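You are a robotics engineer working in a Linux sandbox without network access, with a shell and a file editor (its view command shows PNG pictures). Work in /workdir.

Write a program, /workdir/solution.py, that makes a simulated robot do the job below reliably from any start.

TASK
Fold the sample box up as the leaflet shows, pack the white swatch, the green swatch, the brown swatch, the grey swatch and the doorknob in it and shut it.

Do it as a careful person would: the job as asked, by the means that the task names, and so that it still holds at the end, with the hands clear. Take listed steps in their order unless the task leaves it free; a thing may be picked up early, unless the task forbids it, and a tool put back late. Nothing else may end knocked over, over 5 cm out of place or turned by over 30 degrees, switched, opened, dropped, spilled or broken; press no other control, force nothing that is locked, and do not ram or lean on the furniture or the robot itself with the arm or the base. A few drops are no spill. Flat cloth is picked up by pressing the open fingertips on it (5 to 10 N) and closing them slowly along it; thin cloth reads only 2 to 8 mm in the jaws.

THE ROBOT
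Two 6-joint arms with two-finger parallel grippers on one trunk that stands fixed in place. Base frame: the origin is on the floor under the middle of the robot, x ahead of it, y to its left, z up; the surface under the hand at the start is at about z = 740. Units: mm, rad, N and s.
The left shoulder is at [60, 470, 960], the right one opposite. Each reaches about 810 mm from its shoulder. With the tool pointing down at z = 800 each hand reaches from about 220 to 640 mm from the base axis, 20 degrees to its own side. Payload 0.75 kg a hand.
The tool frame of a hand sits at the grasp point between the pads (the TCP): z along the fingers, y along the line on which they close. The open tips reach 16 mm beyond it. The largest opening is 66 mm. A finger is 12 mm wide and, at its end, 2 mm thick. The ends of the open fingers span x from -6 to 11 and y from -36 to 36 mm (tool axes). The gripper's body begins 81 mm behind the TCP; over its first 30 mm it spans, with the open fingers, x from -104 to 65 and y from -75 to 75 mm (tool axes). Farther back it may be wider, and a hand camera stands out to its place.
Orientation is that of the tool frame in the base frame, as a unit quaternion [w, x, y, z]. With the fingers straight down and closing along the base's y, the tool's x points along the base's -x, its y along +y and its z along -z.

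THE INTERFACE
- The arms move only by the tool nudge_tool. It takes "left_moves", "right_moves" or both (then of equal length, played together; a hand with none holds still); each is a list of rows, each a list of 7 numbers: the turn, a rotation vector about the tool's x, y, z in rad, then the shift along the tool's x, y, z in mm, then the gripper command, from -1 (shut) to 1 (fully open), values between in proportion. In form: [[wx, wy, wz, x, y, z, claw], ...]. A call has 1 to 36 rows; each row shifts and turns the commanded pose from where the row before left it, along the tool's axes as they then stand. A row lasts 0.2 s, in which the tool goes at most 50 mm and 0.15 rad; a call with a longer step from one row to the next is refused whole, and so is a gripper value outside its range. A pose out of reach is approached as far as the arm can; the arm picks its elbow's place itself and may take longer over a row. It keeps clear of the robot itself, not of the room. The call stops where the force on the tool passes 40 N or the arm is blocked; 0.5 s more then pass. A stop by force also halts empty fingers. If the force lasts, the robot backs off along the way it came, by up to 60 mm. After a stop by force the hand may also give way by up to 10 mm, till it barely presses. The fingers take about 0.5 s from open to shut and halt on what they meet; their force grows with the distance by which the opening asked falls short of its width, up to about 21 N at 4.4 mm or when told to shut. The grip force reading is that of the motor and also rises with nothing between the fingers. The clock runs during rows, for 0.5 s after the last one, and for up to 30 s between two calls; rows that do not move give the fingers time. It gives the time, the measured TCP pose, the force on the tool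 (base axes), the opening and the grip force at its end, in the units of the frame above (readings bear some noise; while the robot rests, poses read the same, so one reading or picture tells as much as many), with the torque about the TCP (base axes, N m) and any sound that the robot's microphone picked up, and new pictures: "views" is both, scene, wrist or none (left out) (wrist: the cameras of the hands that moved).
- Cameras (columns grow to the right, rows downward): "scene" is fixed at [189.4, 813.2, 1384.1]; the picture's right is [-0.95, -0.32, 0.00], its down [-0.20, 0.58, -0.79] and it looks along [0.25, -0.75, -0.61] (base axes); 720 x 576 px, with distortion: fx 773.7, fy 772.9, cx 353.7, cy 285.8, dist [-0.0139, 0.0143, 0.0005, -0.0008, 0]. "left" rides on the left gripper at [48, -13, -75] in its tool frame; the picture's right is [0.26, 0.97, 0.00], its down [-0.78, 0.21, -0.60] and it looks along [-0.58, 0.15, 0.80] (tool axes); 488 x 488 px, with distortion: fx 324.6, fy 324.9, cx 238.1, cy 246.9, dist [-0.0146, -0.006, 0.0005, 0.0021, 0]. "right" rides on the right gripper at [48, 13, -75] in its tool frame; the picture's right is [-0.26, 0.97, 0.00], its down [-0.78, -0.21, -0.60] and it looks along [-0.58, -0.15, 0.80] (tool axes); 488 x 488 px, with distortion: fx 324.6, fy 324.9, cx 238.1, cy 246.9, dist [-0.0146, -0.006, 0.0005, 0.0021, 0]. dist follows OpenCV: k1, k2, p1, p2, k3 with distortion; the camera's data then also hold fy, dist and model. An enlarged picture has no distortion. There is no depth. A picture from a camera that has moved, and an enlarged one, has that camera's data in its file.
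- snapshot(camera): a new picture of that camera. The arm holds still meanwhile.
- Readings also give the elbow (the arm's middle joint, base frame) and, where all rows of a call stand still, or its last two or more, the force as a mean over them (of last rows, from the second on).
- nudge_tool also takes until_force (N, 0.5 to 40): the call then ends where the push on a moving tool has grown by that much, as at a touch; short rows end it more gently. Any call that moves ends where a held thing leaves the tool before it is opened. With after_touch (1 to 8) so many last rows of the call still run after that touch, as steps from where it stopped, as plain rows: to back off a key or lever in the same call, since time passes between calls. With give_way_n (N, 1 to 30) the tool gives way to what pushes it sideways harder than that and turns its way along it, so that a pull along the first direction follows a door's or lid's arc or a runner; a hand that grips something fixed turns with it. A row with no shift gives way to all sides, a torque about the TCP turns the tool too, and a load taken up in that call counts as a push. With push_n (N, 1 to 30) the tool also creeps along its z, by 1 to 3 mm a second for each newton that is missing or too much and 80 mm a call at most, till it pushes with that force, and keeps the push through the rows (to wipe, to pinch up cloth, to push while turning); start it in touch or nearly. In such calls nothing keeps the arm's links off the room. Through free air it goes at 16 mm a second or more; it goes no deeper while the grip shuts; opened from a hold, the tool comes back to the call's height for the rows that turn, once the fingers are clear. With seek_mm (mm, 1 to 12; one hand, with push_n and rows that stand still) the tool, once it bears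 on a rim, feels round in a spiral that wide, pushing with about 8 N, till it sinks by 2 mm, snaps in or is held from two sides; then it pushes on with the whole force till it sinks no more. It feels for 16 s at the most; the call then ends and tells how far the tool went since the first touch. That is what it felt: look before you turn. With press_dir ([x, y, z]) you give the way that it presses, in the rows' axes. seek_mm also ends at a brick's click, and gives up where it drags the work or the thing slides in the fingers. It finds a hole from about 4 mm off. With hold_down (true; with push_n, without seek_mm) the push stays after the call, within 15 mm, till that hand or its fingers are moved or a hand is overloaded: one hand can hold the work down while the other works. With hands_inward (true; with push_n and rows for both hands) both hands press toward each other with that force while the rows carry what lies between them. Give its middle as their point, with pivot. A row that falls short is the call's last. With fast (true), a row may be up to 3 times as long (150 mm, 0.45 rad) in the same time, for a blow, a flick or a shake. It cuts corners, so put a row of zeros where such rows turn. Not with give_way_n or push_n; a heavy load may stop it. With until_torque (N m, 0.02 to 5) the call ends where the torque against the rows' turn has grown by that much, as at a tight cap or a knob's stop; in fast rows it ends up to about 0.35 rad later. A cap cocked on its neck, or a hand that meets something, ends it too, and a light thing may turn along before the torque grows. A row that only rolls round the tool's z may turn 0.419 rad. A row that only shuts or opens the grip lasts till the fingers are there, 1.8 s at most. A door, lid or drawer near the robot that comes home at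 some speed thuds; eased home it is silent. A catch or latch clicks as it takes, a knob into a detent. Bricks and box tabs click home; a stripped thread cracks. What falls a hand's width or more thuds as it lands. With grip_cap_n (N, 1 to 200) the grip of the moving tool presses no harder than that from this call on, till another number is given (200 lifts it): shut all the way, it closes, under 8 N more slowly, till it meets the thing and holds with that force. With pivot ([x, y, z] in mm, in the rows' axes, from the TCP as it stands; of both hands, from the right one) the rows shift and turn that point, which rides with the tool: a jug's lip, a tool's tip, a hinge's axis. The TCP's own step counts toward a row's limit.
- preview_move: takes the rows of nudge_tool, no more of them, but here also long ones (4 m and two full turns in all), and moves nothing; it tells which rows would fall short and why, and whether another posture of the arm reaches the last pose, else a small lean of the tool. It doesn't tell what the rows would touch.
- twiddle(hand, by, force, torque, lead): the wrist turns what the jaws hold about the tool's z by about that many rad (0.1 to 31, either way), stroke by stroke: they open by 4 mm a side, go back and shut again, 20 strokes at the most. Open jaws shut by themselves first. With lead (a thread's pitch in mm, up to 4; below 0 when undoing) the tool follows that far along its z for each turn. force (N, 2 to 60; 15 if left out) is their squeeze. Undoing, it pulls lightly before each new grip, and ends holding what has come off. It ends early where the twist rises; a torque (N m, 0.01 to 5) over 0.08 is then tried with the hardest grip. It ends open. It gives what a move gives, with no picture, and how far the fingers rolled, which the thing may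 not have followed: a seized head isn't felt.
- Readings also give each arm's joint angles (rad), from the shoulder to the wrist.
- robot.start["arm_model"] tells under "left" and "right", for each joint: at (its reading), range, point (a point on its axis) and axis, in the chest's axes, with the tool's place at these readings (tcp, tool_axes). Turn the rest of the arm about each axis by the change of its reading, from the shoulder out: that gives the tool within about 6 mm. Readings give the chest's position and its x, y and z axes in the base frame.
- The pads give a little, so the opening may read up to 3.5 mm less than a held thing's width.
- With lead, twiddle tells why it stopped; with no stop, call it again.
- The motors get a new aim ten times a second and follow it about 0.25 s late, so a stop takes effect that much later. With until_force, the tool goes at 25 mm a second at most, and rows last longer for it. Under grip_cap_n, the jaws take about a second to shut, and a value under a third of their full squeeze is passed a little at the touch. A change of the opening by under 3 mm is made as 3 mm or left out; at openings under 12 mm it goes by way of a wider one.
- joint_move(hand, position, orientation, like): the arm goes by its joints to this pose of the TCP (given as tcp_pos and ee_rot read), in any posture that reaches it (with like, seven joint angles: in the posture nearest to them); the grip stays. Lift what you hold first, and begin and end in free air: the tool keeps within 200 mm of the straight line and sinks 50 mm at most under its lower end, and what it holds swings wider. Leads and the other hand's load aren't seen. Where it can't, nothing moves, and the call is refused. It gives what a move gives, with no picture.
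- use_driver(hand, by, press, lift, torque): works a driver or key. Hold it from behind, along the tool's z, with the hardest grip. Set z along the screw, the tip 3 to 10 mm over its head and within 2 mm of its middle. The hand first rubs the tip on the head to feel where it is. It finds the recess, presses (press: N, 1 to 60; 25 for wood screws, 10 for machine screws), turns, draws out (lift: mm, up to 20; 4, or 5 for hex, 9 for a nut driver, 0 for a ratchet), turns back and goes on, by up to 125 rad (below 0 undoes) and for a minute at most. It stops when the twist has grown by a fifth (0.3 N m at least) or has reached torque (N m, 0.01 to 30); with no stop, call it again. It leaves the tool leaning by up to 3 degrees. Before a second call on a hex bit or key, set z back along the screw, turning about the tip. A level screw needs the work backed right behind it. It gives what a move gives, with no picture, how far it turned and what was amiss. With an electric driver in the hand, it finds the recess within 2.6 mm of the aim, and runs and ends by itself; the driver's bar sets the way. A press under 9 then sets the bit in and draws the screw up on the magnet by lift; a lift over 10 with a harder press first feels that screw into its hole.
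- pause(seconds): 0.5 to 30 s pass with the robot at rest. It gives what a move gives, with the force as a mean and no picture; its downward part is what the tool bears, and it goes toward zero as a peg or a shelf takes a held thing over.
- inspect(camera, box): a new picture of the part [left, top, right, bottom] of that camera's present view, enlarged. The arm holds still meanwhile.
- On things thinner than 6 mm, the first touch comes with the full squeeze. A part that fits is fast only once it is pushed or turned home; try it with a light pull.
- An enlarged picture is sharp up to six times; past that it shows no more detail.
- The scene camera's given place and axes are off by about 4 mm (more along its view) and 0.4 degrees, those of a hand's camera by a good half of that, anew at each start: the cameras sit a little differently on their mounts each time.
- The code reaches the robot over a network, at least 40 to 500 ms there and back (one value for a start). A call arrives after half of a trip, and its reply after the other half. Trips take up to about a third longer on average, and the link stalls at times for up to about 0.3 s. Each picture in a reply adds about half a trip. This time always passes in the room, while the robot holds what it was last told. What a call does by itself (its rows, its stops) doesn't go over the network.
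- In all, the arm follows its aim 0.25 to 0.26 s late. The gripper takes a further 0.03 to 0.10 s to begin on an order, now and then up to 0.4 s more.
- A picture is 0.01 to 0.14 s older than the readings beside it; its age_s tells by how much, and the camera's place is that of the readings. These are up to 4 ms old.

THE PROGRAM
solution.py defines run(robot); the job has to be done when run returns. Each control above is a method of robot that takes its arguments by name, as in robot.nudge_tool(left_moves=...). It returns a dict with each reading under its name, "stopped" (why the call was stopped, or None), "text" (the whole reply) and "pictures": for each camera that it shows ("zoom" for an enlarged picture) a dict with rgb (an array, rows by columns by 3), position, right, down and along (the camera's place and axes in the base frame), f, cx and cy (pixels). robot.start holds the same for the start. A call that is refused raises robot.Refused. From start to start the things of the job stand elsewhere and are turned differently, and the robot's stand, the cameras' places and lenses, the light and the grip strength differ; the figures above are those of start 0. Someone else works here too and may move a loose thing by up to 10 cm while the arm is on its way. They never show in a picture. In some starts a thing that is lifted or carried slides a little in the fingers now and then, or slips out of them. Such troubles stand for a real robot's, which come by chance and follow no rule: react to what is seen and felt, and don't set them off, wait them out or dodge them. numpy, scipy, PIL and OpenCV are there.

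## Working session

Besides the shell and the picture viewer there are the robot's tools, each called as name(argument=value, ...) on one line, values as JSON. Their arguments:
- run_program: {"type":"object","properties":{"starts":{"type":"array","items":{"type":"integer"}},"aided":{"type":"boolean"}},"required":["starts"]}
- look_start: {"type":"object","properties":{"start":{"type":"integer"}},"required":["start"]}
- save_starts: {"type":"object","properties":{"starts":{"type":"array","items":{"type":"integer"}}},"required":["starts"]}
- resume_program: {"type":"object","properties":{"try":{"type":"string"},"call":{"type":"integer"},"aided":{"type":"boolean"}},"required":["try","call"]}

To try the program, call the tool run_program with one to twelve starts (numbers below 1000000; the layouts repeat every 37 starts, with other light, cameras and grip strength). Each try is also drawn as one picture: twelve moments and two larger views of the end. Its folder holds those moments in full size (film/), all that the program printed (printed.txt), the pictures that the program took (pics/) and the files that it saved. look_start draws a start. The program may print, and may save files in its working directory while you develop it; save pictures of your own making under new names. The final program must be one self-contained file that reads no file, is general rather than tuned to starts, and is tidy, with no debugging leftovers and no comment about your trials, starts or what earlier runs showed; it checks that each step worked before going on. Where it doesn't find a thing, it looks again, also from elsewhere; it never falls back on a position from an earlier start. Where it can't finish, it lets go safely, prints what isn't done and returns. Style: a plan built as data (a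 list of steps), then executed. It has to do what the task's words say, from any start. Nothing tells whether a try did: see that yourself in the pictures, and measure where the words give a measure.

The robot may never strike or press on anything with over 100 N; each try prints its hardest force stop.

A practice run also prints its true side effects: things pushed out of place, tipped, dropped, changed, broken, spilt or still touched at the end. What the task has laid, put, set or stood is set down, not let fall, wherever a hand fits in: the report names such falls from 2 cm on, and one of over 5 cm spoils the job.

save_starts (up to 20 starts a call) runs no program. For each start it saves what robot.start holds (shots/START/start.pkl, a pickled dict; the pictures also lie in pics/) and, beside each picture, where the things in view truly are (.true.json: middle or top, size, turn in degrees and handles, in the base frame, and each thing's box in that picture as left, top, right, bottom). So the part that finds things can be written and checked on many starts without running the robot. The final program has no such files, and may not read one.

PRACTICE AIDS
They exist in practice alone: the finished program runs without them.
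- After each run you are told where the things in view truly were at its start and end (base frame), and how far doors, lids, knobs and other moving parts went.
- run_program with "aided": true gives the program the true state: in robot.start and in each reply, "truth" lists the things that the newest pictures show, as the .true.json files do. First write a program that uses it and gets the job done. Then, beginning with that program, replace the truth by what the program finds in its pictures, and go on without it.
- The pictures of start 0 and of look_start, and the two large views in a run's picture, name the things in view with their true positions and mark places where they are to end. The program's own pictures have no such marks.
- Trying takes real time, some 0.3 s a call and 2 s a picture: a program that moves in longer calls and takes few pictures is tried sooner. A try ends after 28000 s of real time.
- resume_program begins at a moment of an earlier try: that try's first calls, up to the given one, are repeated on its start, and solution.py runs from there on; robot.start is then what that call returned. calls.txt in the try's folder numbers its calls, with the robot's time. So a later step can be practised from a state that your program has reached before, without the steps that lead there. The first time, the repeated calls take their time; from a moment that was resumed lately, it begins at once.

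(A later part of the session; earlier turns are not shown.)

```bash
cd /workdir && cat src/e_rig.py src/z_plan.py
```

```text
# ---------------------------------------------------------------------------- moving about

FINGER_BALLS = np.array([(0, 2, 11, 5), (0, 6, -3, 8), (-1, 11, -20, 13), (-3, 15, -42, 19), (-4, 14, -62, 20)])
HAND_BALLS = np.array([(0, -55, -87, 22), (0, -20, -87, 22), (0, 20, -87, 22), (0, 55, -87, 22),
                       (0, 0, -120, 36), (0, 0, -160, 36), (0, 0, -200, 42), (30, 0, -100, 15),
                       (-60, 0, -115, 28), (-95, 0, -117, 28)])
LOAD = np.array([(0, 0, 8), (0, 25, 8), (0, -25, 8), (30, 0, 8), (-30, 0, 8)])
TABLE_TOP = np.array([(x, y, TABLE) for x, y in ((150, -800), (900, -800), (900, 800), (150, 800))])
PLATFORM_EDGE, PLATFORM_TOP, EASEL_FOOT, EASEL_HALF_WIDTH = 180, 833, 615, 345
PLATFORM = np.array([(x, y, PLATFORM_TOP) for x, y in ((-200, -620), (184, -620), (184, 620), (-200, 620))])
SIGHT_LEAN = 17.5 * DEG
BOX_VIEWS = [('left', (0, 60), 0), ('right', (0, -120), 0), ('left', (0, 0), 60), ('right', (0, -60), -60),
             ('left', (-60, 120), -60), ('right', (-60, -200), 60)]
DETOURS = [(0, np.inf), (30, np.inf), (70, np.inf), (30, 480), (70, 480), (130, np.inf), (130, 480)]
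HOME = {hand: pose(aim(DOWN, [-1, 0, 0]), [290, 0.8 * SHOULDER[hand][1], 980]) for hand in HANDS}


def hand_balls(tool, width, camera_side=0):
    """Rows of (x, y, z, radius): balls that fill a hand."""
    finger = FINGER_BALLS + [0, width / 2, 0, 0]
    balls = np.vstack([finger, finger * [1, -1, 1, 1], HAND_BALLS, [54, camera_side, -85, 16]])
    return np.c_[place(tool, balls[:, :3]), balls[:, 3]]


def body(arm, tool, q, width):
    """Balls that fill a hand and its arm."""
    shoulder, elbow, wrist = chain(arm.hand, q)[1][1:4]
    parts = np.array([0.2, 0.4, 0.6, 0.8, 1])[:, None]
    return np.vstack([hand_balls(tool, width, arm.mount[1, 3]),
                      np.c_[wrist + (elbow - wrist) * parts, [48, 48, 35, 35, 45]],
                      np.c_[elbow + (shoulder - elbow) * parts, [45] * 5]])


def gap(balls, others):
    if not len(others):
        return np.inf
    return (cdist(balls[:, :3], others[:, :3]) - balls[:, 3:] - others[:, 3]).min()


def room(balls, easel=EASEL_FOOT):
    """The least gap between some balls and the robot's platform, the table and the leaflet's easel."""
    x, y, z, radius = balls.T
    platform = np.hypot(np.maximum(x - PLATFORM_EDGE, 0), np.maximum(z - PLATFORM_TOP, 0)) - radius
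    leaflet = np.maximum(easel + 0.3 * (z - TABLE) - x, np.abs(y) - EASEL_HALF_WIDTH) - radius
    return min(platform.min(), leaflet.min(), (z - TABLE - radius + 8)[radius > 20].min())


def standing_card(box, skip=()):
    points = box.points(skip)
    points = points[points[:, 2] > TABLE + 10]
    return np.c_[points, np.full(len(points), CARD / 2)]


def as_way(item):
    return item if isinstance(item, Way) else Way(item)


Choice = namedtuple('Choice', 'cost hand option balls')


class Rig:
    """Moves the arms about the room and keeps the belief up to date."""

    def __init__(self, robot):
        self.robot, self.reply = robot, robot.start
        self.belief = Belief(robot.start)
        self.arms = self.belief.arms
        self.engaged, self.carrier, self.carried_from = set(), None, None
        self.guesses, self.clicks = [], 0

    @property
    def box(self):
        return self.belief.box()

    def take(self, reply):
        self.reply = reply
        self.clicks += sum(line.count('click') for line in reply['text'].splitlines() if line.startswith('heard'))
        for hand, arm in self.arms.items():
            arm.q = read_joints(reply, hand)

    def width(self, hand):
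        return self.reply[f'{hand}_width']

    def load(self, hand):
        return self.reply[f'{hand}_ft_force'][2]

    def body(self, hand):
        arm = self.arms[hand]
        return body(arm, arm.tool(), arm.q, self.width(hand))

    def wait(self, seconds):
        self.take(self.robot.pause(seconds=seconds))

    def send(self, hand, rows, **options):
        self.take(self.robot.nudge_tool(**{f'{hand}_moves': rows}, **options))

    def move(self, hand, *ways, step=30, hold=1, free=False, grip=200):
        """Takes a hand through waypoints. `free` says that it touches nothing at the end."""
        arm, idle = self.arms[hand], self.arms[OTHER[hand]]
        plan = arm.schedule([as_way(way) for way in ways], step)
        plan, done, before = plan + plan[-1:] * hold, 0, arm.q
        arm.set_off()
        while done < len(plan):
            rows, owners, idle_at = [], [], idle.q
            while done < len(plan) and len(rows) <= 31:
                rows += arm.rows_to(*plan[done])
                owners += [done] * (len(rows) - len(owners))
                done += 1
            self.send(hand, rows, grip_cap_n=grip)
            reason = self.reply['stopped']
            if reason:
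                row = re.search(r'row (\d+)', reason)
                done = owners[min(int(row.group(1)), len(owners)) - 1] if row else owners[-1]
                sag, friction = droop(hand, arm.q)
                play = np.abs(arm.play + friction)
                arm.stopped(np.clip(plan[max(done - 1, 0)][0], arm.q + sag - play, arm.q + sag + play), self.load(hand))
                arm.target, arm.force = arm.q, np.zeros(3)
                idle.stopped(idle_at + droop(idle.hand, idle_at)[0], self.load(idle.hand))
                self.send(idle.hand, idle.rows_to(idle.target, idle.width, idle.force))
                if 'left the tool' not in reason:
                    raise Trouble(f'the {hand} hand met something hard')
                if self.carrier == hand:
                    raise Trouble(f'something slipped out of the {hand} hand')
        if norm(arm.goal()[:3, 3] - arm.tool()[:3, 3]) > 20:
            raise Trouble(f'the {hand} hand did not get where it was sent')
        arm.learn(before, free)

    def press(self, hand, force):
        """Leans on what the hand touches, from where it is."""
        self.arms[hand].target = self.arms[hand].q
        self.move(hand, Way(force=DOWN * force, rows=3))

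    def land(self, hand, tool, force):
        self.move(hand, raised(tool, 14), free=True)
        self.move(hand, raised(tool, -1), step=4)
        self.press(hand, min(force, 10))
        if force > 10:
            self.press(hand, force)

    def leave(self, hand, height):
        """Takes the load off the hand where it is, and lifts it."""
        arm = self.arms[hand]
        arm.target, tool = arm.q, arm.tool()
        self.engaged.discard(hand)
        self.move(hand, Way(tool, rows=2), Way(raised(tool, 8), step=5), raised(tool, height))

    def rate(self, hand, path, width, clear_of, card, easel):
        """What a path costs in joint range and room, and the balls that it sweeps; None if it won't do."""
        arm, ways = self.arms[hand], [as_way(way) for way in path]
        joints = [arm.joints(way.tool) for way in ways]
        if any(q is None for q in joints):
            return None
        joints = np.array(joints)
        margin = min((joints - JOINT_MIN).min(), (JOINT_MAX - joints).min(),
                     joints[:, 4].min() - 0.15, (joints[:, 2].min() - 0.35) / 2) / DEG
        if margin < 1 or np.abs(np.diff(joints, axis=0)).max(initial=0) > 2:
            return None
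        balls = np.vstack([body(arm, way.tool, q, width if way.width is None else way.width)
                           for way, q in zip(ways, joints)])
        gaps = np.array([room(balls, easel), gap(balls, clear_of), gap(balls, card)])
        if (gaps < [-10, 5, -6]).any():
            return None
        return 0.6 * max(15 - margin, 0) + np.maximum([20, 40, 10] - gaps, 0) @ [1, 0.5, 2], balls

    def choose(self, hands, options, path, width=OPEN, clear_of=(), card=(), easel=EASEL_FOOT):
        """The hand and the option, of a dict of options and their costs, whose path is the easiest."""
        clear_of = np.vstack([np.reshape(clear_of, (-1, 4)), *map(self.body, self.engaged - set(hands))])
        best = None
        for option, cost in sorted(options.items(), key=lambda entry: entry[1]):
            if best and cost >= best.cost:
                break
            ways = path(*option)
            for hand in hands:
                rating = self.rate(hand, ways, width, clear_of, card, easel)
                if rating and (not best or cost + rating[0] < best.cost):
                    best = Choice(cost + rating[0], hand, option, rating[1])
        if not best:
            raise NoWay('there is no way to reach the place')
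        return best

    def route(self, hand, goal, rise, farthest):
        """Frames that lead to the goal by the joints, that far above its higher end and drawn in to an x."""
        arm, ends = self.arms[hand], []
        top = max(arm.goal()[2, 3], goal[2, 3]) + rise
        for end in (arm.goal(), goal):
            high = moved(end, [min(farthest - end[0, 3], 0), 0, top - end[2, 3]])
            ends.append(high if rise and arm.reaches(high) else end)
        first, last = (arm.joints(end) for end in ends)
        if first is None or last is None:
            return None
        frames, floor = [], min(end[2, 3] for end in ends)
        for part in np.linspace(0, 1, int(np.abs(last - first).max() / 0.2) + 3):
            frame = arm.tool(first + (last - first) * part)
            lifted = raised(frame, max(floor - frame[2, 3], 0))
            frames.append(lifted if arm.reaches(lifted) else frame)
        frames = frames + [goal] if rise else frames[1:]
        return frames if arm.follows([Way(frame) for frame in frames]) else None

    def routes(self, hand, goal):
        routes = list(filter(None, (self.route(hand, goal, *detour) for detour in DETOURS)))
        if not routes:
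            raise Trouble(f'the {hand} arm cannot reach that far')
        return routes

    def swept(self, hand, frames, width):
        """Balls that fill the room which an arm and its load pass through."""
        arm = self.arms[hand]
        balls = [body(arm, frame, arm.joints(frame), max(arm.width, width or 0)) for frame in frames]
        if self.carrier == hand:
            balls += [np.c_[place(frame, LOAD), [16] * len(LOAD)] for frame in frames]
        return np.vstack(balls)

    def steer(self, hand, routes, width=None):
        """Takes a hand along the freest of some routes."""
        card, other = standing_card(self.box), self.body(OTHER[hand])

        def gaps(frames):
            balls = self.swept(hand, frames, width)
            return np.array([room(balls), gap(balls, card), gap(balls, other)])

        wanted = np.minimum([15, 15, 30], gaps([self.arms[hand].goal(), routes[0][-1]]) - 3)
        lack = [max((wanted - gaps(frames)).max(), 0) for frames in routes]
        if min(lack) > 15:
            raise Trouble(f'the {hand} arm has no free way')
        self.move(hand, *[Way(frame, width) for frame in routes[np.argmin(lack)]], step=40, free=True)

    def travel(self, hand, goal, width=None):
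        """Takes a hand to a frame through free air, and the other one out of its way."""
        routes = self.routes(hand, goal)
        self.make_room(hand, self.swept(hand, routes[0], width))
        self.steer(hand, routes, width)

    def parked(self, hand):
        return norm(self.arms[hand].goal()[:3, 3] - HOME[hand][:3, 3]) < 30

    def park(self, hand):
        if not self.parked(hand):
            self.travel(hand, HOME[hand])

    def make_room(self, hand, balls):
        other = OTHER[hand]
        if other not in self.engaged and not self.parked(other) and gap(balls, self.body(other)) < 45:
            with suppress(Trouble):
                self.steer(other, self.routes(other, HOME[other]))

    def shot(self, name, reply=None):
        """A picture of a camera, new unless a reply is given, with all but the table top and its load blanked out."""
        reply = reply or self.robot.snapshot(camera=name)
        shot = Shot(name, reply['pictures'][name], self.arms[name].q if name in HANDS else None)
        to_camera, blank = inverse(self.belief.camera(shot)), np.ones(shot.redness.shape, 'u1')
        for slab, value in ((TABLE_TOP, 0), (PLATFORM, 1)):
            slab = clip_near(place(to_camera, slab))
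            if len(slab):
                cv2.fillConvexPoly(blank, shot.pixels(slab).astype('i4'), value)
        for hand, arm in self.arms.items():
            if hand == name:
                for side in (-1, 1):
                    corners = (FINGER + [0, self.width(hand) / 2, 0]) * [1, side, 1]
                    pixels = shot.pixels(place(to_camera @ arm.tool(), corners))
                    cv2.fillConvexPoly(blank, cv2.convexHull(pixels.astype('i4')), 1)
                continue
            for *centre, radius in self.body(hand):
                seen = place(to_camera, centre)
                if seen[2] > radius + 20:
                    size = int((radius + 6) * shot.focal[0] / seen[2])
                    cv2.circle(blank, shot.pixels(seen).astype(int).tolist(), size, 1, -1)
        margin = 11 if name == 'scene' or self.belief.gauged else 35
        shot.redness[cv2.dilate(blank, np.ones((margin, margin))) > 0] = np.nan
        return shot

    def view(self, hand, target, distance, roll=None, tilt=10):
        """Takes a picture in whose open part the target lies, from about that roll and tilt."""
        arm = self.arms[hand]
        heading = np.arctan2(*(target - SHOULDER[hand])[1::-1])

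        def path(lean, turn, length):
            line = rot_z(heading) @ rot_y(np.pi - lean * DEG)
            axes = line @ rot_z(turn * DEG) @ rot_y(SIGHT_LEAN)
            return [pose(axes, target - line[:, 2] * length - axes @ arm.mount[:3, 3])]

        roll = np.clip(arm.q[5] / DEG, -60, 60) if roll is None else roll
        options = {(tilt + lean, roll + turn, distance + more): abs(lean) / 8 + abs(turn) / 15 + abs(more) / 20
                   for lean in (-15, 0, 10, 20, 35) for turn in (-90, -45, 0, 45, 90) for more in (-40, 0, 60)}
        choice = self.choose([hand], options, path, card=standing_card(self.box))
        self.travel(hand, path(*choice.option)[0], OPEN)
        return self.shot(hand)

    def foresee(self, folds, spread=5, otherwise=()):
        """Notes the fold angles that a move should leave, and those that it may leave if it fails."""
        self.guesses = [folds, *(otherwise or [{name: self.box.folds[name] for name in folds}])]
        for name, angle in folds.items():
            self.belief.expect(name, angle, spread)

    def look(self, hand):
        """Refines the box's place and folds from where the hand is; tells whether the picture fits."""
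        self.belief.loosen(3, 1)
        return self.belief.see(self.shot(hand), self.guesses)

    def survey(self):
        """Views the box from above with both hands; tells whether two pictures fit."""
        belief, fitting = self.belief, 0
        for hand, (u, v), roll in BOX_VIEWS:
            with suppress(Trouble):
                shot = self.view(hand, place(self.box.frame, [u, v, 30]), 320, roll)
                lost = belief.spread(belief.SPOT.start) > 20
                fitting += bool(belief.see(shot, self.guesses, (130, 30) if lost else (30, 8)))
            if fitting == 2:
                return True
        return False

    def find_box(self):
        """Looks for the box afresh: round where it was, then where the scene camera shows the most card."""
        belief = self.belief
        for hand in HANDS:
            self.park(hand)
        overview = self.shot('scene')
        belief.loosen(50, 12, 5)
        belief.see(overview, self.guesses, (130, 30))
        if self.survey():
            return
        last_seen = self.box.spot
        belief.mean[belief.SPOT] += belief.search(overview, 320, 45)
        if not self.survey():
            belief.mean[belief.SPOT] = last_seen
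            raise Trouble('the box is not to be seen as it should be')

    def check(self, hand):
        """Looks at the box from where the hand is, and from farther off if that shows too little."""
        if self.look(hand):
            return
        for roll in (0, 60, -60):
            shot = self.view(hand, place(self.box.frame, [0, 0, 30]), 280, roll)
            self.belief.loosen(8, 2, 3)
            if self.belief.see(shot, self.guesses, (30, 8)):
                return
        raise Trouble('the box is not where it was')

    def approach(self, hand, hover, width):
        """Takes a hand to hover(), a frame that depends on the box, and looks at the box from there."""
        before = self.box.spot
        self.travel(hand, hover(), width)
        if self.look(hand) is False:
            self.check(hand)
        if norm(self.box.spot[:2] - before[:2]) > 25:
            raise Trouble('the box has moved')
        if norm(hover()[:3, 3] - self.arms[hand].goal()[:3, 3]) > 6:
            self.travel(hand, hover(), width)

    def let_go(self):
        """Sets down what is carried, and takes both hands off whatever they touch."""
        if self.carrier and self.width(self.carrier) > 20:
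            self.travel(self.carrier, raised(self.carried_from, 40))
            self.move(self.carrier, self.carried_from, step=8)
        self.carrier = None
        for hand in sorted(HANDS, key=lambda hand: self.arms[hand].width == 0):
            arm = self.arms[hand]
            if gap(self.body(hand), standing_card(self.box)) > 40 and arm.tool()[2, 3] > TABLE + 90:
                continue
            arm.target, tool = arm.q, arm.tool()
            width = self.width(hand)
            with suppress(Trouble):
                self.move(hand, Way(tool, min(width + 20, OPEN) if width > 1 else 0, rows=3))
                self.move(hand, backed(tool, 60), step=15)
            with suppress(Trouble):
                self.move(hand, raised(arm.goal(), 60))
        self.engaged.clear()


# ---------------------------------------------------------------------------- getting ready

GAUGING_VIEWS = [((0, 60), 330, 0, 10), ((-100, 90), 230, -90, 0), ((100, 90), 250, 90, 25),
                 ((-30, 130), 200, 0, 25)]


def gauge(job):
    """Finds the blank, and from pictures of it how far the arms and the cameras are off."""
    belief, shots = job.belief, []

    def take_in(shot):
        if all(shot.name != earlier.name for earlier in shots):
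            belief.balance(shot)
        lost = belief.spread(belief.SPOT.start) > 20
        belief.see(shot, search=(160, 50) if lost else (50, 12))
        shots.append(shot)

    belief.forget()
    take_in(job.shot('scene'))
    for hand in HANDS:
        for (u, v), distance, roll, tilt in GAUGING_VIEWS:
            u, v, roll = (u, v, roll) if hand == 'left' else (u, -110 - v, -roll)
            take_in(job.view(hand, place(job.box.frame, [u, v, 0]), distance, roll, tilt))
        job.park(hand)
    belief.forget()
    for hand in HANDS:
        belief.see_fingertips(hand, [shot for shot in shots if shot.name == hand])
    fitting = [shot.name for shot in shots if belief.see(shot)]
    if any(fitting.count(hand) < len(GAUGING_VIEWS) - 1 for hand in HANDS):
        raise Trouble('the pictures of the blank do not agree')
    belief.gauged = True


# ---------------------------------------------------------------------------- the plan

# Stations (x, y, yaw in degrees) to which the box is slid, so that each fold is within easy reach,
# and the points beyond the blank, in the box's frame, where a hand comes close to the table there.
AT_NEAR_SIDE, AT_FAR_SIDE, AT_BACK, AT_FRONT = (420, 80, 0), (399, 125, 15), (400, -13, 0), (390, 55, 0)
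AT_NEAR_WING, AT_FAR_WING = (437, 40, 0), (405, 40, 0)
STATIONS = {AT_NEAR_SIDE: [], AT_FAR_SIDE: [], AT_BACK: [(-100, -420, 0)], AT_FRONT: [(-90, 290, 0), (90, 290, 0)],
            AT_NEAR_WING: [], AT_FAR_WING: []}
ON_LID, ON_FRONT = [(0, -200), (0, -240), (-40, -200)], [(0, 170), (0, 115), (-40, 170)]
ATTEMPTS = 5

Step = namedtuple('Step', 'title action arguments station done needs', defaults=((), None, None, None))


def side_step(name, station, angle):
    return Step(f'raise the {name} wall', crease_flap, (name, angle), station, creased)


RAISE_BACK = Step('raise the back wall and the lid', raise_back, ('right',), AT_BACK, back_raised)
PLAN = [
    Step('find the blank and gauge the arms', gauge),
    *[Step(f'see that the {name} is out of the way', make_way, (name,)) for name in THINGS],
    Step('raise the first side wall', first_side),
    side_step('near side', AT_NEAR_SIDE, 74),
    side_step('far side', AT_FAR_SIDE, 74),
    Step('turn in the far front ear', turn_ear, ('far front ear', 'left', 132, ON_LID), AT_FAR_SIDE,
         needs=side_step('far side', AT_FAR_SIDE, 64)),
    Step('turn in the near front ear', turn_ear, ('near front ear', 'left', 132, ON_LID), AT_FAR_SIDE,
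         needs=side_step('near side', AT_NEAR_SIDE, 64)),
    Step('turn in the far back ear', turn_ear, ('far back ear', 'right', 155, ON_FRONT), AT_BACK),
    Step('turn in the near back ear', turn_ear, ('near back ear', 'right', 155, ON_FRONT), AT_BACK),
    Step('prise up the inner wall', prise_top, ('left',), AT_BACK),
    Step('crease the top of the front wall', crease_flap, ('top', 54), AT_FRONT, creased),
    Step('raise the front wall and lock it over the ears', lock_front, ('left',), AT_FRONT),
    Step('fold in the far wing', crease_flap, ('far wing', 92), AT_FAR_WING, creased),
    Step('fold in the near wing', crease_flap, ('near wing', 92), AT_NEAR_WING, creased),
    Step('fold in the tuck flap', crease_flap, ('tuck', 59), AT_NEAR_WING, creased),
    RAISE_BACK,
    *[Step(f'pack the {name}', pack, (name,), AT_BACK) for name in THINGS],
    Step('shut the lid', shut_lid, ('right',), AT_BACK, lid_shut, RAISE_BACK),
]


def carry_out(job, step):
    """Does a step, and tells whether it worked; after trouble it lets go, looks again and repeats it."""
    for attempt in range(ATTEMPTS):
        try:
            if attempt and job.belief.gauged:
                job.find_box()
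            if step.done and step.done(job, *step.arguments):
                return True
            if attempt and step.needs and not carry_out(job, step.needs):
                return False
            if step.station:
                bring_box(job, step.station)
            step.action(job, *step.arguments)
            return True
        except (Trouble, ValueError, job.robot.Refused) as trouble:
            print(f'Trying to {step.title}: {trouble}.')
            with suppress(Trouble, job.robot.Refused):
                job.let_go()
    return False


def run(robot):
    job = Job(robot)
    left_over = list(itertools.dropwhile(lambda step: carry_out(job, step), PLAN))
    for hand in HANDS:
        with suppress(Trouble, robot.Refused):
            job.park(hand)
    if left_over:
        print('Not done:', '; '.join(step.title for step in left_over))
    else:
        print('The box is folded, packed and shut.')
```

```bash
cd /workdir && cat src/f_fold.py | head -c 29000
```

```text
# ---------------------------------------------------------------------------- holding and sliding

FACINGS = (1, -1)
FACING_OPTIONS = {(facing,): 0 for facing in FACINGS}
WAYSIDE, BEST_REACHED = np.array([372.0, 5, 0]), np.array([420.0, 80])


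def tips(axes, point, across=0, along=0):
    """The tool's frame when its tips, this far across and along from their middle, are at a point."""
    return pose(axes, point - axes @ [TIP_CENTRE + along, across, TIP])


def astride(crease, stance, roll, point, outward=0):
    """The tool's frame with its jaws across a crease, rolled about it by an angle.

    The stance is (place along the crease, lean along it, facing). `point` is y + iz in the crease's
    frame: where the tips are, taken `outward` from their middle.
    """
    along, lean, facing = stance
    axes = rot_x(roll * DEG) @ rot_y(lean * DEG) @ np.diag([facing, -facing, -1])
    return crease @ tips(axes, [along, point.real, point.imag], -facing * outward, 5 * facing * np.sign(lean))


def in_profile(job, point, pointing, facing):
    """Tips at v + iz, the fingers at an angle from straight down towards +v, closing along u."""
    z = np.array([0, np.sin(pointing * DEG), -np.cos(pointing * DEG)])
    return job.box.frame @ tips(aim(z, np.cross([facing, 0, 0], z)), [0, point.real, point.imag])


def stances(places, leans, lean_cost):
    return {(along, lean, facing): 0.3 * rank + lean_cost * abs(lean)
            for rank, along in enumerate(places) for lean in leans for facing in FACINGS}


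def seated(job, hand, crease, stance, depth):
    """With the inner tip on the card: the crease's frame as if that tip were at `depth`, and its true depth."""
    planned = astride(crease, stance, 0, -depth + 1j, -OPEN / 2)
    tip = place(inverse(planned) @ crease, [stance[0], -depth, 1])
    along, y, z = place(inverse(crease) @ job.arms[hand].tool(), tip)
    return crease @ pose(at=[along - stance[0], y + depth, z - 1]), -y


def pinch(job, hand, tool):
    """Goes to a frame astride a flap and shuts the jaws on it."""
    job.move(hand, tool, step=15, free=True)
    job.move(hand, Way(width=0, rows=3), hold=2)
    if not 0.8 < job.width(hand) < 9:
        raise Trouble('the fingers have missed the card')


def hold_down(job, hand, spots, clear_of, force):
    """Keeps the box in place with shut fingertips, at one of some spots of its flat parts."""
    def path(rank, tilt, swing, roll):
        point = place(job.box.frame, [*spots[rank], CARD])
        heading = np.arctan2(*(point - SHOULDER[hand])[1::-1])
        axes = rot_z(heading + swing * DEG) @ rot_y(np.pi - tilt * DEG) @ rot_z(roll * DEG)
        tool = raised(tips(axes, point), np.abs(axes[2, :2]) @ [5, 2])
        return [raised(tool, 70), tool]

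    options = {(rank, tilt, swing, roll): 0.3 * rank + 0.08 * tilt + 0.005 * abs(roll)
               for rank in range(len(spots)) for tilt in (10, 20, 30, 40) for swing in (-40, -20, 0, 20, 40)
               for roll in (0, 90, -90, 150, -150)}
    option = job.choose([hand], options, path, 0, clear_of, standing_card(job.box)).option
    job.approach(hand, lambda: path(*option)[0], 0)
    job.land(hand, path(*option)[1], force)
    job.engaged.add(hand)


def slide(job, station):
    """Takes the box by a raised side wall and slides it to a spot, or first to where both hands reach it."""
    goals = [station] + [WAYSIDE] * int(norm(job.box.spot[:2] - WAYSIDE[:2]) > 15)

    def astride_wall(wall, stance):
        angle = job.box.folds[wall]
        return astride(job.box.crease(wall), stance, angle - 90, 24 * turned(angle))

    def path(rank, wall, *stance):
        box = job.box
        grasp = inverse(box.frame) @ astride_wall(wall, stance)
        frames = [on_table(box.spot + (goals[rank] - box.spot) * part) @ grasp for part in np.linspace(0, 1, 5)]
        return [raised(frames[0], 60), *frames, raised(frames[-1], 60)]

    options = {}
    for wall in SIDES:
        card = standing_card(job.box, (wall,))
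        for stance, cost in stances((0, 20, -20, 40, -40, 60, -60, 72, -72), range(-30, 31, 10), 0.15).items():
            free = gap(hand_balls(astride_wall(wall, stance), 43), card)
            if job.box.folds[wall] > 55 and free > 3:
                cost += 2 * max(12 - free, 0)
                options.update({(rank, wall, *stance): 30 * rank + cost for rank in range(len(goals))})
    _, hand, option, balls = job.choose(HANDS, options, path, 40)
    job.make_room(hand, balls)
    job.approach(hand, lambda: path(*option)[0], 43)
    _, grasp, *frames, above = path(*option)
    pinch(job, hand, grasp)
    job.belief.loosen(8, 3)
    job.move(hand, *[raised(frame, 1) for frame in frames], step=8)
    job.belief.mean[Belief.SPOT] = goals[option[0]]
    job.move(hand, Way(width=33, rows=3), above)
    job.check(hand)


def drag(job, towards):
    """Draws the box some way towards a point, with fingertips pressed on its floor."""
    hand, off = 'left' if job.box.spot[1] > 0 else 'right', towards - job.box.spot[:2]
    direction = unit(np.r_[off, 0])
    shift = direction * min(norm(off), 60)
    hold_down(job, hand, [(u, v) for u in (0, -40) for v in (-60, -20, 20)], (), 18)
    job.belief.loosen(8, 4)
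    job.move(hand, Way(moved(job.arms[hand].goal(), shift), force=DOWN * 18 + direction * 12), step=6)
    job.belief.mean[Belief.SPOT][:2] += shift[:2]
    job.leave(hand, 80)
    job.find_box()


def bring_box(job, station):
    """Sees to it that the box lies at a station (x, y, yaw in degrees), or near it if no wall can be gripped."""
    goal = np.array(station) * [1, 1, DEG]
    for _ in range(4):
        off = job.box.spot - goal
        if norm(off[:2]) < 10 and abs(off[2]) < 4 * DEG:
            return
        try:
            slide(job, goal)
        except NoWay:
            if norm(off[:2]) < 20:
                return
            drag(job, goal[:2])
    raise Trouble('the box does not follow the hand')


# ---------------------------------------------------------------------------- creasing flaps

SIDES = ('near side', 'far side')
Flap = namedtuple('Flap', 'length places last_stroke')
FLAPS = {
    'near side': Flap(51, (0, 20, -20, 40, -40, 60, -60, 72, -72), 137),
    'far side': Flap(51, (0, -20, 20, -40, 40, -60, 60), 137),
    'top': Flap(50.1, (-15, 0, 15), 122),
    'near wing': Flap(42.5, (-235, -250, -220), 164),
    'far wing': Flap(42.5, (250, 235, 265), 164),
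    'tuck': Flap(42.7, (0, 15, -15), 122),
}
Stroke = namedtuple('Stroke', 'end grip squeeze inward dwell')
TOP_WIDTH = 6.8
STEEPEST_ROLL = 45
DIPS = (0.35, 0.8, 1.2, -0.1)


def bend_of(box, name):
    """A flap's angle; the top of the front wall and the inner wall count as one flap."""
    return box.folds[name] + (box.folds['inner'] if name == 'top' else 0)


def creased(job, name, goal):
    return bend_of(job.box, name) >= goal


def section(name, angle):
    """The root and the edge of a flap's outer face, as y + iz in its crease's frame."""
    root = TOP_WIDTH * turned(angle / 2) if name == 'top' else 0
    return root + turned(angle) * (np.array([0, FLAPS[name].length]) - 0.5j * CARD)


def opening(name, angle, depth, roll):
    """The opening at which the outer finger meets a flap, with the inner tip `depth` inside its crease."""
    root, edge = (section(name, angle) + depth - 0.5j * CARD) * turned(-roll)
    at_tip = np.interp(0, [root.imag, edge.imag], [root.real, edge.real]) if root.imag < 0 < edge.imag else -np.inf
    return max(edge.real - edge.imag * np.tan(5 * DEG), at_tip)


def first_roll(angle):
    return np.interp(angle, [1, 4, 12, 40], [-2.6, -2.2, 0, 3])


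def stroke_depth(name, angle):
    """How far inside the crease the inner tip can stand, with the outer one clear of the flap's edge."""
    margin = 4 if name == 'top' else 6.5 if angle < 20 else 4
    deepest = 11 if angle < 5 else FLAPS[name].length * (0.8 if FLAPS[name].last_stroke < 160 else 0.88)
    return min(OPEN - section(name, angle)[1].real - margin, deepest)


def stroke_rolls(name, depth, start, end):
    """(angle, roll) pairs at which the outer finger carries the flap's edge along without sliding."""
    def edge(angle):
        return section(name, angle)[1] + depth - 0.5j * CARD

    first = first_roll(start)
    height = max((edge(start) * turned(-first)).imag, 0)
    for angle in np.linspace(start, end, max(2, int((end - start) / 6) + 1)):
        roll = (np.angle(edge(angle)) - np.arcsin(min(1, height / abs(edge(angle))))) / DEG
        least = np.interp(angle - start, [0, 35], [first, STEEPEST_ROLL]) if start > 45 else first
        yield angle, np.clip(roll, least, STEEPEST_ROLL)


def expect_bend(job, name, angle, spread):
    inner = bend_of(job.box, name) - job.box.folds[name]
    job.foresee({name: angle - inner}, spread, [{name: other} for other in (0, 15, 32, 50, 68)])


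def stroke_for(name, start):
    """The stroke that suits a flap which stands at an angle."""
    if start < 5:
        return Stroke(41 if name == 'top' else 25, 7, 11, 3, 3)
    if start < 26:
        return Stroke(41 if name == 'top' else start + 49, 7, 8, 3, 3)
    if start < 50:
        return Stroke(120, 12, 4, 4, 1)
    return Stroke(FLAPS[name].last_stroke, 200, 0, 0, 5)


def rock(job, hand, crease):
    """Rocks the open jaws from their outer tip onto the inner one; returns the roll at which both would touch."""
    def tip_heights():
        ends = place(inverse(crease) @ job.arms[hand].tool(), [(TIP_CENTRE, y, TIP) for y in (-OPEN / 2, OPEN / 2)])
        return ends[np.argsort(ends[:, 1]), 2]

    tool, outer = job.arms[hand].tool(), tip_heights()[1]
    middle = pose(crease[:3, :3], place(tool, [TIP_CENTRE, 0, TIP]))
    job.move(hand, Way(middle @ pose(rot_x(4 * DEG)) @ inverse(middle) @ tool, force=DOWN * 22, rows=3), hold=2)
    return (outer - tip_heights()[0]) / OPEN / DEG


def set_astride(job, hand, name, stance, depth, dip):
    """Stands the open jaws astride a flap; returns its crease's frame as felt, and the inner tip's true depth.

    On a flat flap the frame is tilted so that the outer tip bears on the table, by `dip` degrees.
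    """
    start, crease = bend_of(job.box, name), job.box.crease(name)
    flat = start < 5
    landing = raised(astride(crease, stance, -4.6 if flat else first_roll(start), 1j - depth, -OPEN / 2), 2.3 * flat)
    job.move(hand, raised(landing, section(name, start)[1].imag + 14))
    job.land(hand, landing, 22)
    level = rock(job, hand, crease) if flat else None
    crease, true_depth = seated(job, hand, crease, stance, depth)
    if not flat:
        return crease, true_depth
    level += CARD * (1 / OPEN - 1 / (section(name, 0)[1].real + true_depth)) / DEG
    tilt = np.clip(level - first_roll(0), -2.5, 2.5) - dip
    return crease @ pose(rot_x(tilt * DEG), [0, -depth, 1]) @ pose(at=[0, depth, -1]), true_depth


def stroke(job, hand, name, stance, dip):
    """Bends a flap further: the inner fingertip pins the card while the hand rolls round it."""
    start = bend_of(job.box, name)
    end, grip, squeeze, inward, dwell = stroke_for(name, start)
    springs_to = max(0.59 * end - (13 if name == 'top' else 0.5 if dwell > 3 else 5.5), start)
    depth = stroke_depth(name, start)
    crease, true_depth = set_astride(job, hand, name, stance, depth, dip)

    def at(roll, width):
        return astride(crease, stance, roll, 1j - depth, -width / 2)

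    away = max(unit((crease[:3, 3] - SHOULDER[hand]) * [1, 1, 0]) @ crease[:3, 1], 0)
    ways = []
    for angle, roll in stroke_rolls(name, true_depth, start, end):
        width = opening(name, angle, true_depth, roll)
        if start < 50:
            force = DOWN * (24 + 5 * away - 4 * (end > 100)) - crease[:3, 1] * (inward + (9 if end > 100 else 5) * away)
        else:
            force = DOWN * np.interp(angle, [90, 150], [17, 22])
        slow = start < 5 and angle < 14 or 26 <= start < 50
        ways.append(Way(at(roll, width), width - squeeze, force, rows=2 if slow else 1))
    job.move(hand, replace(ways[0], force=DOWN * 20, rows=2), step=3, hold=3, grip=grip)
    if name == 'top' and start < 26 and job.width(hand) < opening(name, start, 1, first_roll(start)):
        raise Trouble('the fingertip is too near the crease')
    expect_bend(job, name, springs_to, 3.5)
    job.move(hand, *ways[1:], step=7, hold=2, grip=grip)
    slipped, stalled = start < 26 and job.width(hand) < ways[-1].width + 1, start >= 26 and job.width(hand) > width + 8
    if slipped or stalled:
        expect_bend(job, name, start + 10 * stalled, 4 + 4 * stalled)
    job.wait(dwell)
    width = min(job.width(hand) + 25, OPEN)
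    tip = inverse(crease) @ job.arms[hand].tool() @ inverse(ways[-1].tool) @ crease
    crease = crease @ pose(at=[0, place(tip, [stance[0], -depth, 1])[1] + depth, 0])
    job.move(hand, Way(at(roll, width), width, DOWN * 10), Way(at(3, OPEN), OPEN, DOWN * 10), step=8)
    job.leave(hand, section(name, springs_to)[1].imag + 14)
    aside = moved(job.arms[hand].goal(), crease[:3, :3] @ [0, -35, 10])
    if springs_to > 55 and job.arms[hand].reaches(aside):
        job.move(hand, aside)
    job.belief.loosen(5 if end > 100 else 3, 1)
    if stalled:
        job.find_box()
    else:
        job.check(hand)


def crease_path(job, name, goal, stance):
    """Where the hand waits above a flap, and the extremes of its strokes on the way to an angle."""
    crease, angle, deepest = job.box.crease(name), bend_of(job.box, name), stroke_depth(name, goal - 15)
    extremes = [(-2.6, stroke_depth(name, angle), 66), (20, 9, 66), (34, 9, 60)]
    if goal > 26:
        extremes += [(45, 9, 50), (45, deepest, 45), (45, deepest, 10)]
    frames = [astride(crease, stance, roll, 1.5j - depth, -width / 2) for roll, depth, width in extremes]
    return [raised(frames[0], section(name, angle)[1].imag + 50), *frames]


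def choose_crease(job, name, goal):
    options = stances(FLAPS[name].places, range(-30, 31, 6), 0.5)
    return job.choose(HANDS, options, lambda *stance: crease_path(job, name, goal, stance))


def crease_flap(job, name, goal):
    """Creases a flap stroke by stroke, until it stays at an angle."""
    _, hand, stance, balls = choose_crease(job, name, goal)
    job.make_room(hand, balls)
    job.approach(hand, lambda: crease_path(job, name, goal, stance)[0], OPEN)
    for count in range(9):
        if creased(job, name, goal):
            return
        hover = crease_path(job, name, goal, stance)[0]
        if norm(hover[:2, 3] - job.arms[hand].goal()[:2, 3]) > 85 or job.arms[hand].goal()[2, 3] > TABLE + 130:
            job.travel(hand, hover, OPEN)
        stroke(job, hand, name, stance, DIPS[count % len(DIPS)] - 0.8 * (name == 'top'))
    raise Trouble(f'the {name} does not stay up')


def first_side(job):
    """Raises the side wall that is easier to reach where the blank lies, enough to have a handle on it."""
    def cost(name):
        with suppress(Trouble):
            return choose_crease(job, name, 74).cost - 0.5 * job.box.folds[name]
        return np.inf

    if min(map(cost, SIDES)) > 20:
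        drag(job, BEST_REACHED)
    name = min(SIDES, key=cost)
    crease_flap(job, name, 58 if name == 'near side' else 74)


def prise_top(job, hand):
    """Breaks the crease below the top strip, from under the inner wall while the other hand pins the front wall.

    A squeeze on the inner wall's edge may break its own crease instead, so that only opens a gap.
    """
    def way(stance, tip, force=0j):
        crease = job.box.crease('top')
        return Way(astride(crease, stance, -50, tip, 25), 50, crease[:3, :3] @ [0, force.real, force.imag])

    def path(*stance):
        arc = [way(stance, turned(angle) * (28 - 2j), turned(angle) * 1j * force)
               for angle, force in ((15, 0), (30, 4), (45, 8), (60, 9), (72, 9), (84, 9))]
        return [way(stance, 66 + 50j), way(stance, 66), way(stance, 45 + 1j, 2j), way(stance, 30 + 2j, 2j), *arc]

    crease_flap(job, 'top', 6)
    if creased(job, 'top', 26):
        return
    _, _, stance, balls = job.choose([hand], stances((-25, 25), (0,), 0), path)
    upright = standing_card(job.box.folded({'top': 92}), set(PANELS) - {'inner'})
    hold_down(job, OTHER[hand], [(u, 122) for u in (0, 15, -15, 30, -30)], np.vstack([balls, upright]), 28)
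    job.approach(hand, lambda: path(*stance)[0].tool, 50)
    _, landing, *ways = path(*stance)
    job.land(hand, landing.tool, 4)
    lift = job.arms[hand].tool()[2, 3] - landing.tool[2, 3] + 1.5
    ways = [replace(each, tool=raised(each.tool, lift)) for each in [landing, *ways]]
    expect_bend(job, 'top', 37, 8)
    job.move(hand, *ways, step=5)
    job.wait(4)
    away = backed(ways[4].tool, 65)
    job.move(hand, *ways[-2:4:-1], Way(ways[4].tool), Way(away, step=20), Way(raised(away, 40), step=20), step=8)
    job.leave(OTHER[hand], 80)
    job.check(hand)
    if not creased(job, 'top', 26):
        raise Trouble('the inner wall has not come up')


def turn_ear(job, name, hand, end, spots):
    """Pinches an ear and swings it in past square, while the other hand holds the blank."""
    side, height = PANELS[name].parent, 15 if end < 140 else 31

    def frames(facing, lean, angles):
        for angle in angles:
            flap = job.box.folded({side: 89, name: angle}).flap(name)
            point = place(flap, [np.sign(flap[2, 0]) * (PANELS[side].crease + height), 42, 0])
            z = DOWN + unit((point - SHOULDER[hand]) * [1, 1, 0]) * np.tan(lean * DEG)
            yield tips(aim(z - flap[:3, 2] * (z @ flap[:3, 2]), flap[:3, 1] * facing), point)

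    def path(facing, lean):
        swing = list(frames(facing, lean, np.linspace(job.box.folds[name], end, 12)))
        return [raised(swing[0], 75 - height), *swing]

    options = {(facing, lean): 0.1 * lean for facing in FACINGS for lean in (0, 12, 24)}
    _, _, option, balls = job.choose([hand], options, path, 30)
    hold_down(job, OTHER[hand], spots, balls, 16)
    job.approach(hand, lambda: path(*option)[0], 43)
    _, grasp, *swing = path(*option)
    pinch(job, hand, grasp)
    rest = 0.58 * end
    job.foresee({name: rest})
    job.move(hand, *swing, step=10)
    job.wait(5)
    back = list(frames(*option, np.linspace(end, rest + 3, 5)))
    job.move(hand, *back[1:], Way(width=23, rows=3), Way(raised(back[-1], 85 - height), step=25), step=12)
    job.check(hand)
    job.leave(OTHER[hand], 80)
    if job.box.folds[name] < rest - 20:
        raise Trouble(f'the {name} has not stayed in')


# ---------------------------------------------------------------------------- the double front wall

WALL_HEIGHT, FORK_PLACE = 51.2, 32
LOCKED = {'front': 89.5, 'top': 90, 'inner': 90, 'near side': 89.5, 'far side': 89.5,
          'near front ear': 90, 'far front ear': 90}
SPRUNG = [{'front': front, 'top': top, 'inner': inner, 'near side': 78, 'far side': 78,
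           'near front ear': 78, 'far front ear': 78}
          for front in (35, 52) for top, inner in ((40, 0), (60, 0), (60, 30), (60, 55))]


class Brace:
    """A hand that stands astride a side wall and holds it upright, so that its ear lies low."""
    DEPTH = 35

    def __init__(self, job, hand, name, places, clear_of):
        def path(roll, *stance):
            return [astride(job.box.crease(name), stance, roll, 1.5j - self.DEPTH, -width / 2)
                    for width in (OPEN, opening(name, 90, self.DEPTH, roll))]

        options = {(roll, *stance): cost + 0.1 * roll for roll in (6, 15, 25)
                   for stance, cost in stances(places, range(-30, 31, 10), 0.1).items()}
        option = job.choose([hand], options, path, 60, clear_of, standing_card(job.box, (name,))).option
        job.approach(hand, lambda: raised(path(*option)[0], 70), OPEN)
        job.land(hand, path(*option)[0], 20)
        job.engaged.add(hand)
        self.job, self.hand, self.name, self.roll, self.stance = job, hand, name, option[0], option[1:]
        self.crease, self.depth = seated(job, hand, job.box.crease(name), self.stance, self.DEPTH)

    def way(self, width, force):
        return Way(astride(self.crease, self.stance, self.roll, 1j - self.DEPTH, -width / 2), width, force)

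    def hold(self, angle, press=20, push=0):
        """Holds the wall at an angle, pressing the floor down and pushing it towards the front."""
        way = self.way(opening(self.name, angle, self.depth, self.roll), self.job.box.frame[:3, :3] @ [0, push, -press])
        self.job.move(self.hand, replace(way, width=way.width + 1.5, rows=2), step=3)
        self.job.belief.expect(self.name, angle - 3, 3)

    def place(self):
        return place(self.job.arms[self.hand].tool(), [TIP_CENTRE, 0, TIP])[:2]

    def release(self):
        self.job.move(self.hand, self.way(OPEN, DOWN * 12), step=5)
        self.job.leave(self.hand, 80)


def at_front(job, facing, outer_tip, roll, width, force=0j):
    """A waypoint astride the front wall; the tip and the force are y + iz in its crease's frame."""
    crease = job.box.crease('front')
    return Way(astride(crease, (FORK_PLACE, 0, facing), roll, outer_tip, width / 2), width,
               crease[:3, :3] @ [0, force.real, force.imag])


def under_front(job, facing, angle, force):
    """The outer tip of the open jaws holds the front wall at an angle."""
    roll = np.interp(angle, [50, 80], [-53, -58])
    return at_front(job, facing, turned(angle) * (43 - 0.5j * CARD), roll, OPEN, force)


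def over_front(job, facing, angle, reach, height, force):
    """The outer tip holds the front wall upright; the inner one has the inner wall rolled to an angle."""
    top = WALL_HEIGHT + TOP_WIDTH * turned(min(88, angle - 8))
    outer_tip = CARD / 2 + 1j * height
    span = outer_tip - 1j * (top + turned(angle) * (reach - 0.5j * CARD))
    return at_front(job, facing, outer_tip, min(np.angle(span) / DEG, 0), abs(span), force)


def entry_path(job, facing):
    """The outer finger slips under the front wall and raises it."""
    entry = turned(job.box.folds['front']) * (43 - 17j)
    entry = entry.real + 1j * max(entry.imag, 6)
    return ([at_front(job, facing, entry + offset, -52, OPEN) for offset in (35 + 65j, 35 + 27j, 0)]
            + [under_front(job, facing, 62, -4 + 2j), under_front(job, facing, 80, -8 + 2j)])


def fork_path(job, facing):
    """With the front wall upright, the inner finger lays its top level."""
    return [over_front(job, facing, 60, 28, 41, -10 + 0j), over_front(job, facing, 70, 30, 38, -8 - 12j)]


def roll_path(job, facing):
    """The jaws close and stand up, and so roll the inner wall down over the ears."""
    keys = ((95, 32, 34, -1 - 6j), (115, 33, 30, -1 - 8j), (130, 34, 26, -1 - 9j), (145, 35, 22, -9j))
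    return [over_front(job, facing, *key) for key in keys] + [at_front(job, facing, 1.5 + 16j, 0, 28, -3j)]


def lift_path(job, facing):
    """The front wall is drawn up by the inner wall."""
    box, frames = job.box, []
    for part in np.linspace(0, 1, 8):
        front, top = box.folds['front'], box.folds['top']
        flap = box.folded({'front': front + (72 - front) * part, 'top': top - 5 * part}).flap('inner')
        frames.append(tips(aim(-flap[:3, 1], flap[:3, 0] * facing), place(flap, [-30, 26, 0])))
    return [backed(frames[0], 45), *frames]


def lift_front(job, hand, facing):
    job.approach(hand, lambda: lift_path(job, facing)[0], 43)
    _, *frames = lift_path(job, facing)
    pinch(job, hand, frames[0])
    job.foresee({'front': 35, 'top': job.box.folds['top'] - 3}, 4)
    job.move(hand, *frames[1:], step=10)
    job.wait(5)
    away = backed(frames[-4], 45)
    job.move(hand, *frames[-2:-5:-1], Way(width=43, rows=3), Way(away, step=25), raised(away, 30), step=12)
    job.check(hand)
    if job.box.folds['front'] < 22:
        raise Trouble('the front wall has not come up')


def stand_front(job, hand, facing, brace):
    """Pushes the front wall against the side wall's end, harder and harder, as the box gives way."""
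    job.approach(hand, lambda: entry_path(job, facing)[0].tool, OPEN)
    _, lower, *ways = entry_path(job, facing)
    job.engaged.add(hand)
    job.foresee({'front': 86, 'top': 73, 'inner': 3, 'near front ear': 100, 'far front ear': 90}, 4, SPRUNG)
    job.move(hand, replace(lower, step=15), ways[0], step=7)
    held_at, lag = brace.place(), np.inf
    job.move(hand, *ways[1:], step=7)
    for force in (10, 13, 16, 19, 22):
        job.move(hand, replace(under_front(job, facing, 90.5, 2j - force), rows=2), step=5)
        job.wait(2)
        job.belief.mean[Belief.SPOT][:2] += brace.place() - held_at
        held_at = brace.place()
        lag = (job.arms[hand].tool() - under_front(job, facing, 90.5, 0j).tool)[:3, 3] @ job.box.frame[:3, 1]
        if lag < 3:
            break
    if lag > 6:
        raise Trouble('the front wall does not come upright')
    job.wait(3)


def follow(job, hand, ways):
    """Rolls the inner wall along a path, and checks that the jaws could close on the way."""
    job.move(hand, *ways, step=7)
    if job.width(hand) > ways[-1].width + 7:
        raise Trouble('the inner wall does not roll over')


def roll_over(job, hand):
    """Raises the front wall and rolls the inner wall over both ears; returns the facing of the hand that holds it."""
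    helper, flat = OTHER[hand], job.box.folds['front'] < 22

    def whole_path(facing):
        return entry_path(job, facing)[2:] + fork_path(job, facing) + roll_path(job, facing)

    lift = job.choose([hand], FACING_OPTIONS, lambda facing: lift_path(job, facing), 30) if flat else None
    _, _, (facing,), balls = job.choose([hand], FACING_OPTIONS, whole_path)
    early = np.vstack([hand_balls(way.tool, way.width) for way in entry_path(job, facing) + fork_path(job, facing)])
    brace = Brace(job, helper, 'far side', (20, 35, 0), np.vstack([early, lift.balls]) if flat else early)
    brace.hold(89)
    if flat:
        lift_front(job, hand, *lift.option)
    brace.hold(90, 27, 5)
    stand_front(job, hand, facing, brace)
    follow(job, hand, fork_path(job, facing))
    brace.hold(92, 27, 3)
    job.wait(3)
    brace.release()
    job.belief.loosen(7, 2, 3)
    brace = Brace(job, helper, 'near side', (-20, -35, 0), balls)
    if job.box.folds['front'] < 70:
        raise Trouble('the front wall has fallen back')
    brace.hold(92)
    follow(job, hand, roll_path(job, facing))
    job.foresee({**LOCKED, 'top': 97, 'inner': 50}, 2, SPRUNG)
    brace.release()
    return facing


def straddle_path(job, facing):
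    return [at_front(job, facing, 12 + 1j * height, 0, 56) for height in (90, 16)]


def straddle_front(job, hand):
    """Sets the open jaws over the double wall as it stands, and returns their facing."""
    facing, = job.choose([hand], FACING_OPTIONS, lambda facing: straddle_path(job, facing)).option
    job.approach(hand, lambda: straddle_path(job, facing)[0].tool, 56)
    job.move(hand, straddle_path(job, facing)[1], step=12, free=True)
    job.engaged.add(hand)
    return facing


def squeeze_tabs(job, hand, facing):
    """Draws the inner wall's foot along the floor, easing its load, then rolls the tabs down into their slots."""
    job.move(hand, at_front(job, facing, 1.5 + 5j, 0, 29, -2 - 6j), step=4, hold=3)
    tip = place(inverse(job.box.crease('front')) @ job.arms[hand].tool(), [0, 0, TIP])

    def squeeze(width, force, drop=0, roll=0):
        job.move(hand, replace(at_front(job, facing, 1.5 + 1j * (tip[2] - drop), roll, width, force), width=0),
                 step=4, hold=3)

    for width, force in ((22, 0j), (20, 10j), (16, 10 + 12j), (12, 20 + 12j), (10, 22 + 16j),
                         (10, 25 + 18j), (10, 27 + 12j), (10, 27 + 20j)):
        squeeze(width, force)
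        job.wait(3)
        if job.width(hand) < 5:
            raise Trouble('the inner wall has slipped from the fingers')
        if job.width(hand) < 12:
            squeeze(9, 16 + 8j)
            job.wait(2)
            squeeze(9, 10 - 20j, 2)
            squeeze(9, 10 - 20j, 2, 5)
            job.wait(2)
            return
    raise Trouble('the tabs have not reached their slots')


def release_front(job, hand):
    """Lets go of the double wall, under a light load that keeps the tabs in."""
    job.foresee(LOCKED, 1, SPRUNG)
    job.arms[hand].target = job.arms[hand].q
    job.move(hand, Way(force=DOWN * 8, rows=2), Way(width=40, force=DOWN * 8, rows=3))
    job.leave(hand, 80)
    job.belief.loosen(4, 2)
    job.check(hand)
    job.leave(OTHER[hand], 80)
    if job.box.folds['front'] < 80:
        raise Trouble('the front wall has sprung open')


def press_top(job, hand):
    """Presses the double wall down, with the fingertips across its top."""
    def path(facing):
        tool = in_profile(job, 85.5 + 54j, 0, facing)
        return [raised(tool, 45), tool]

    option = job.choose([hand], FACING_OPTIONS, path, 0).option
    job.approach(hand, lambda: path(*option)[0], 0)
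    job.land(hand, path(*option)[1], 28)
    job.wait(3)
    job.leave(hand, 70)
    job.check(hand)


def lock_front(job, hand):
    """Rolls the front wall over 
```

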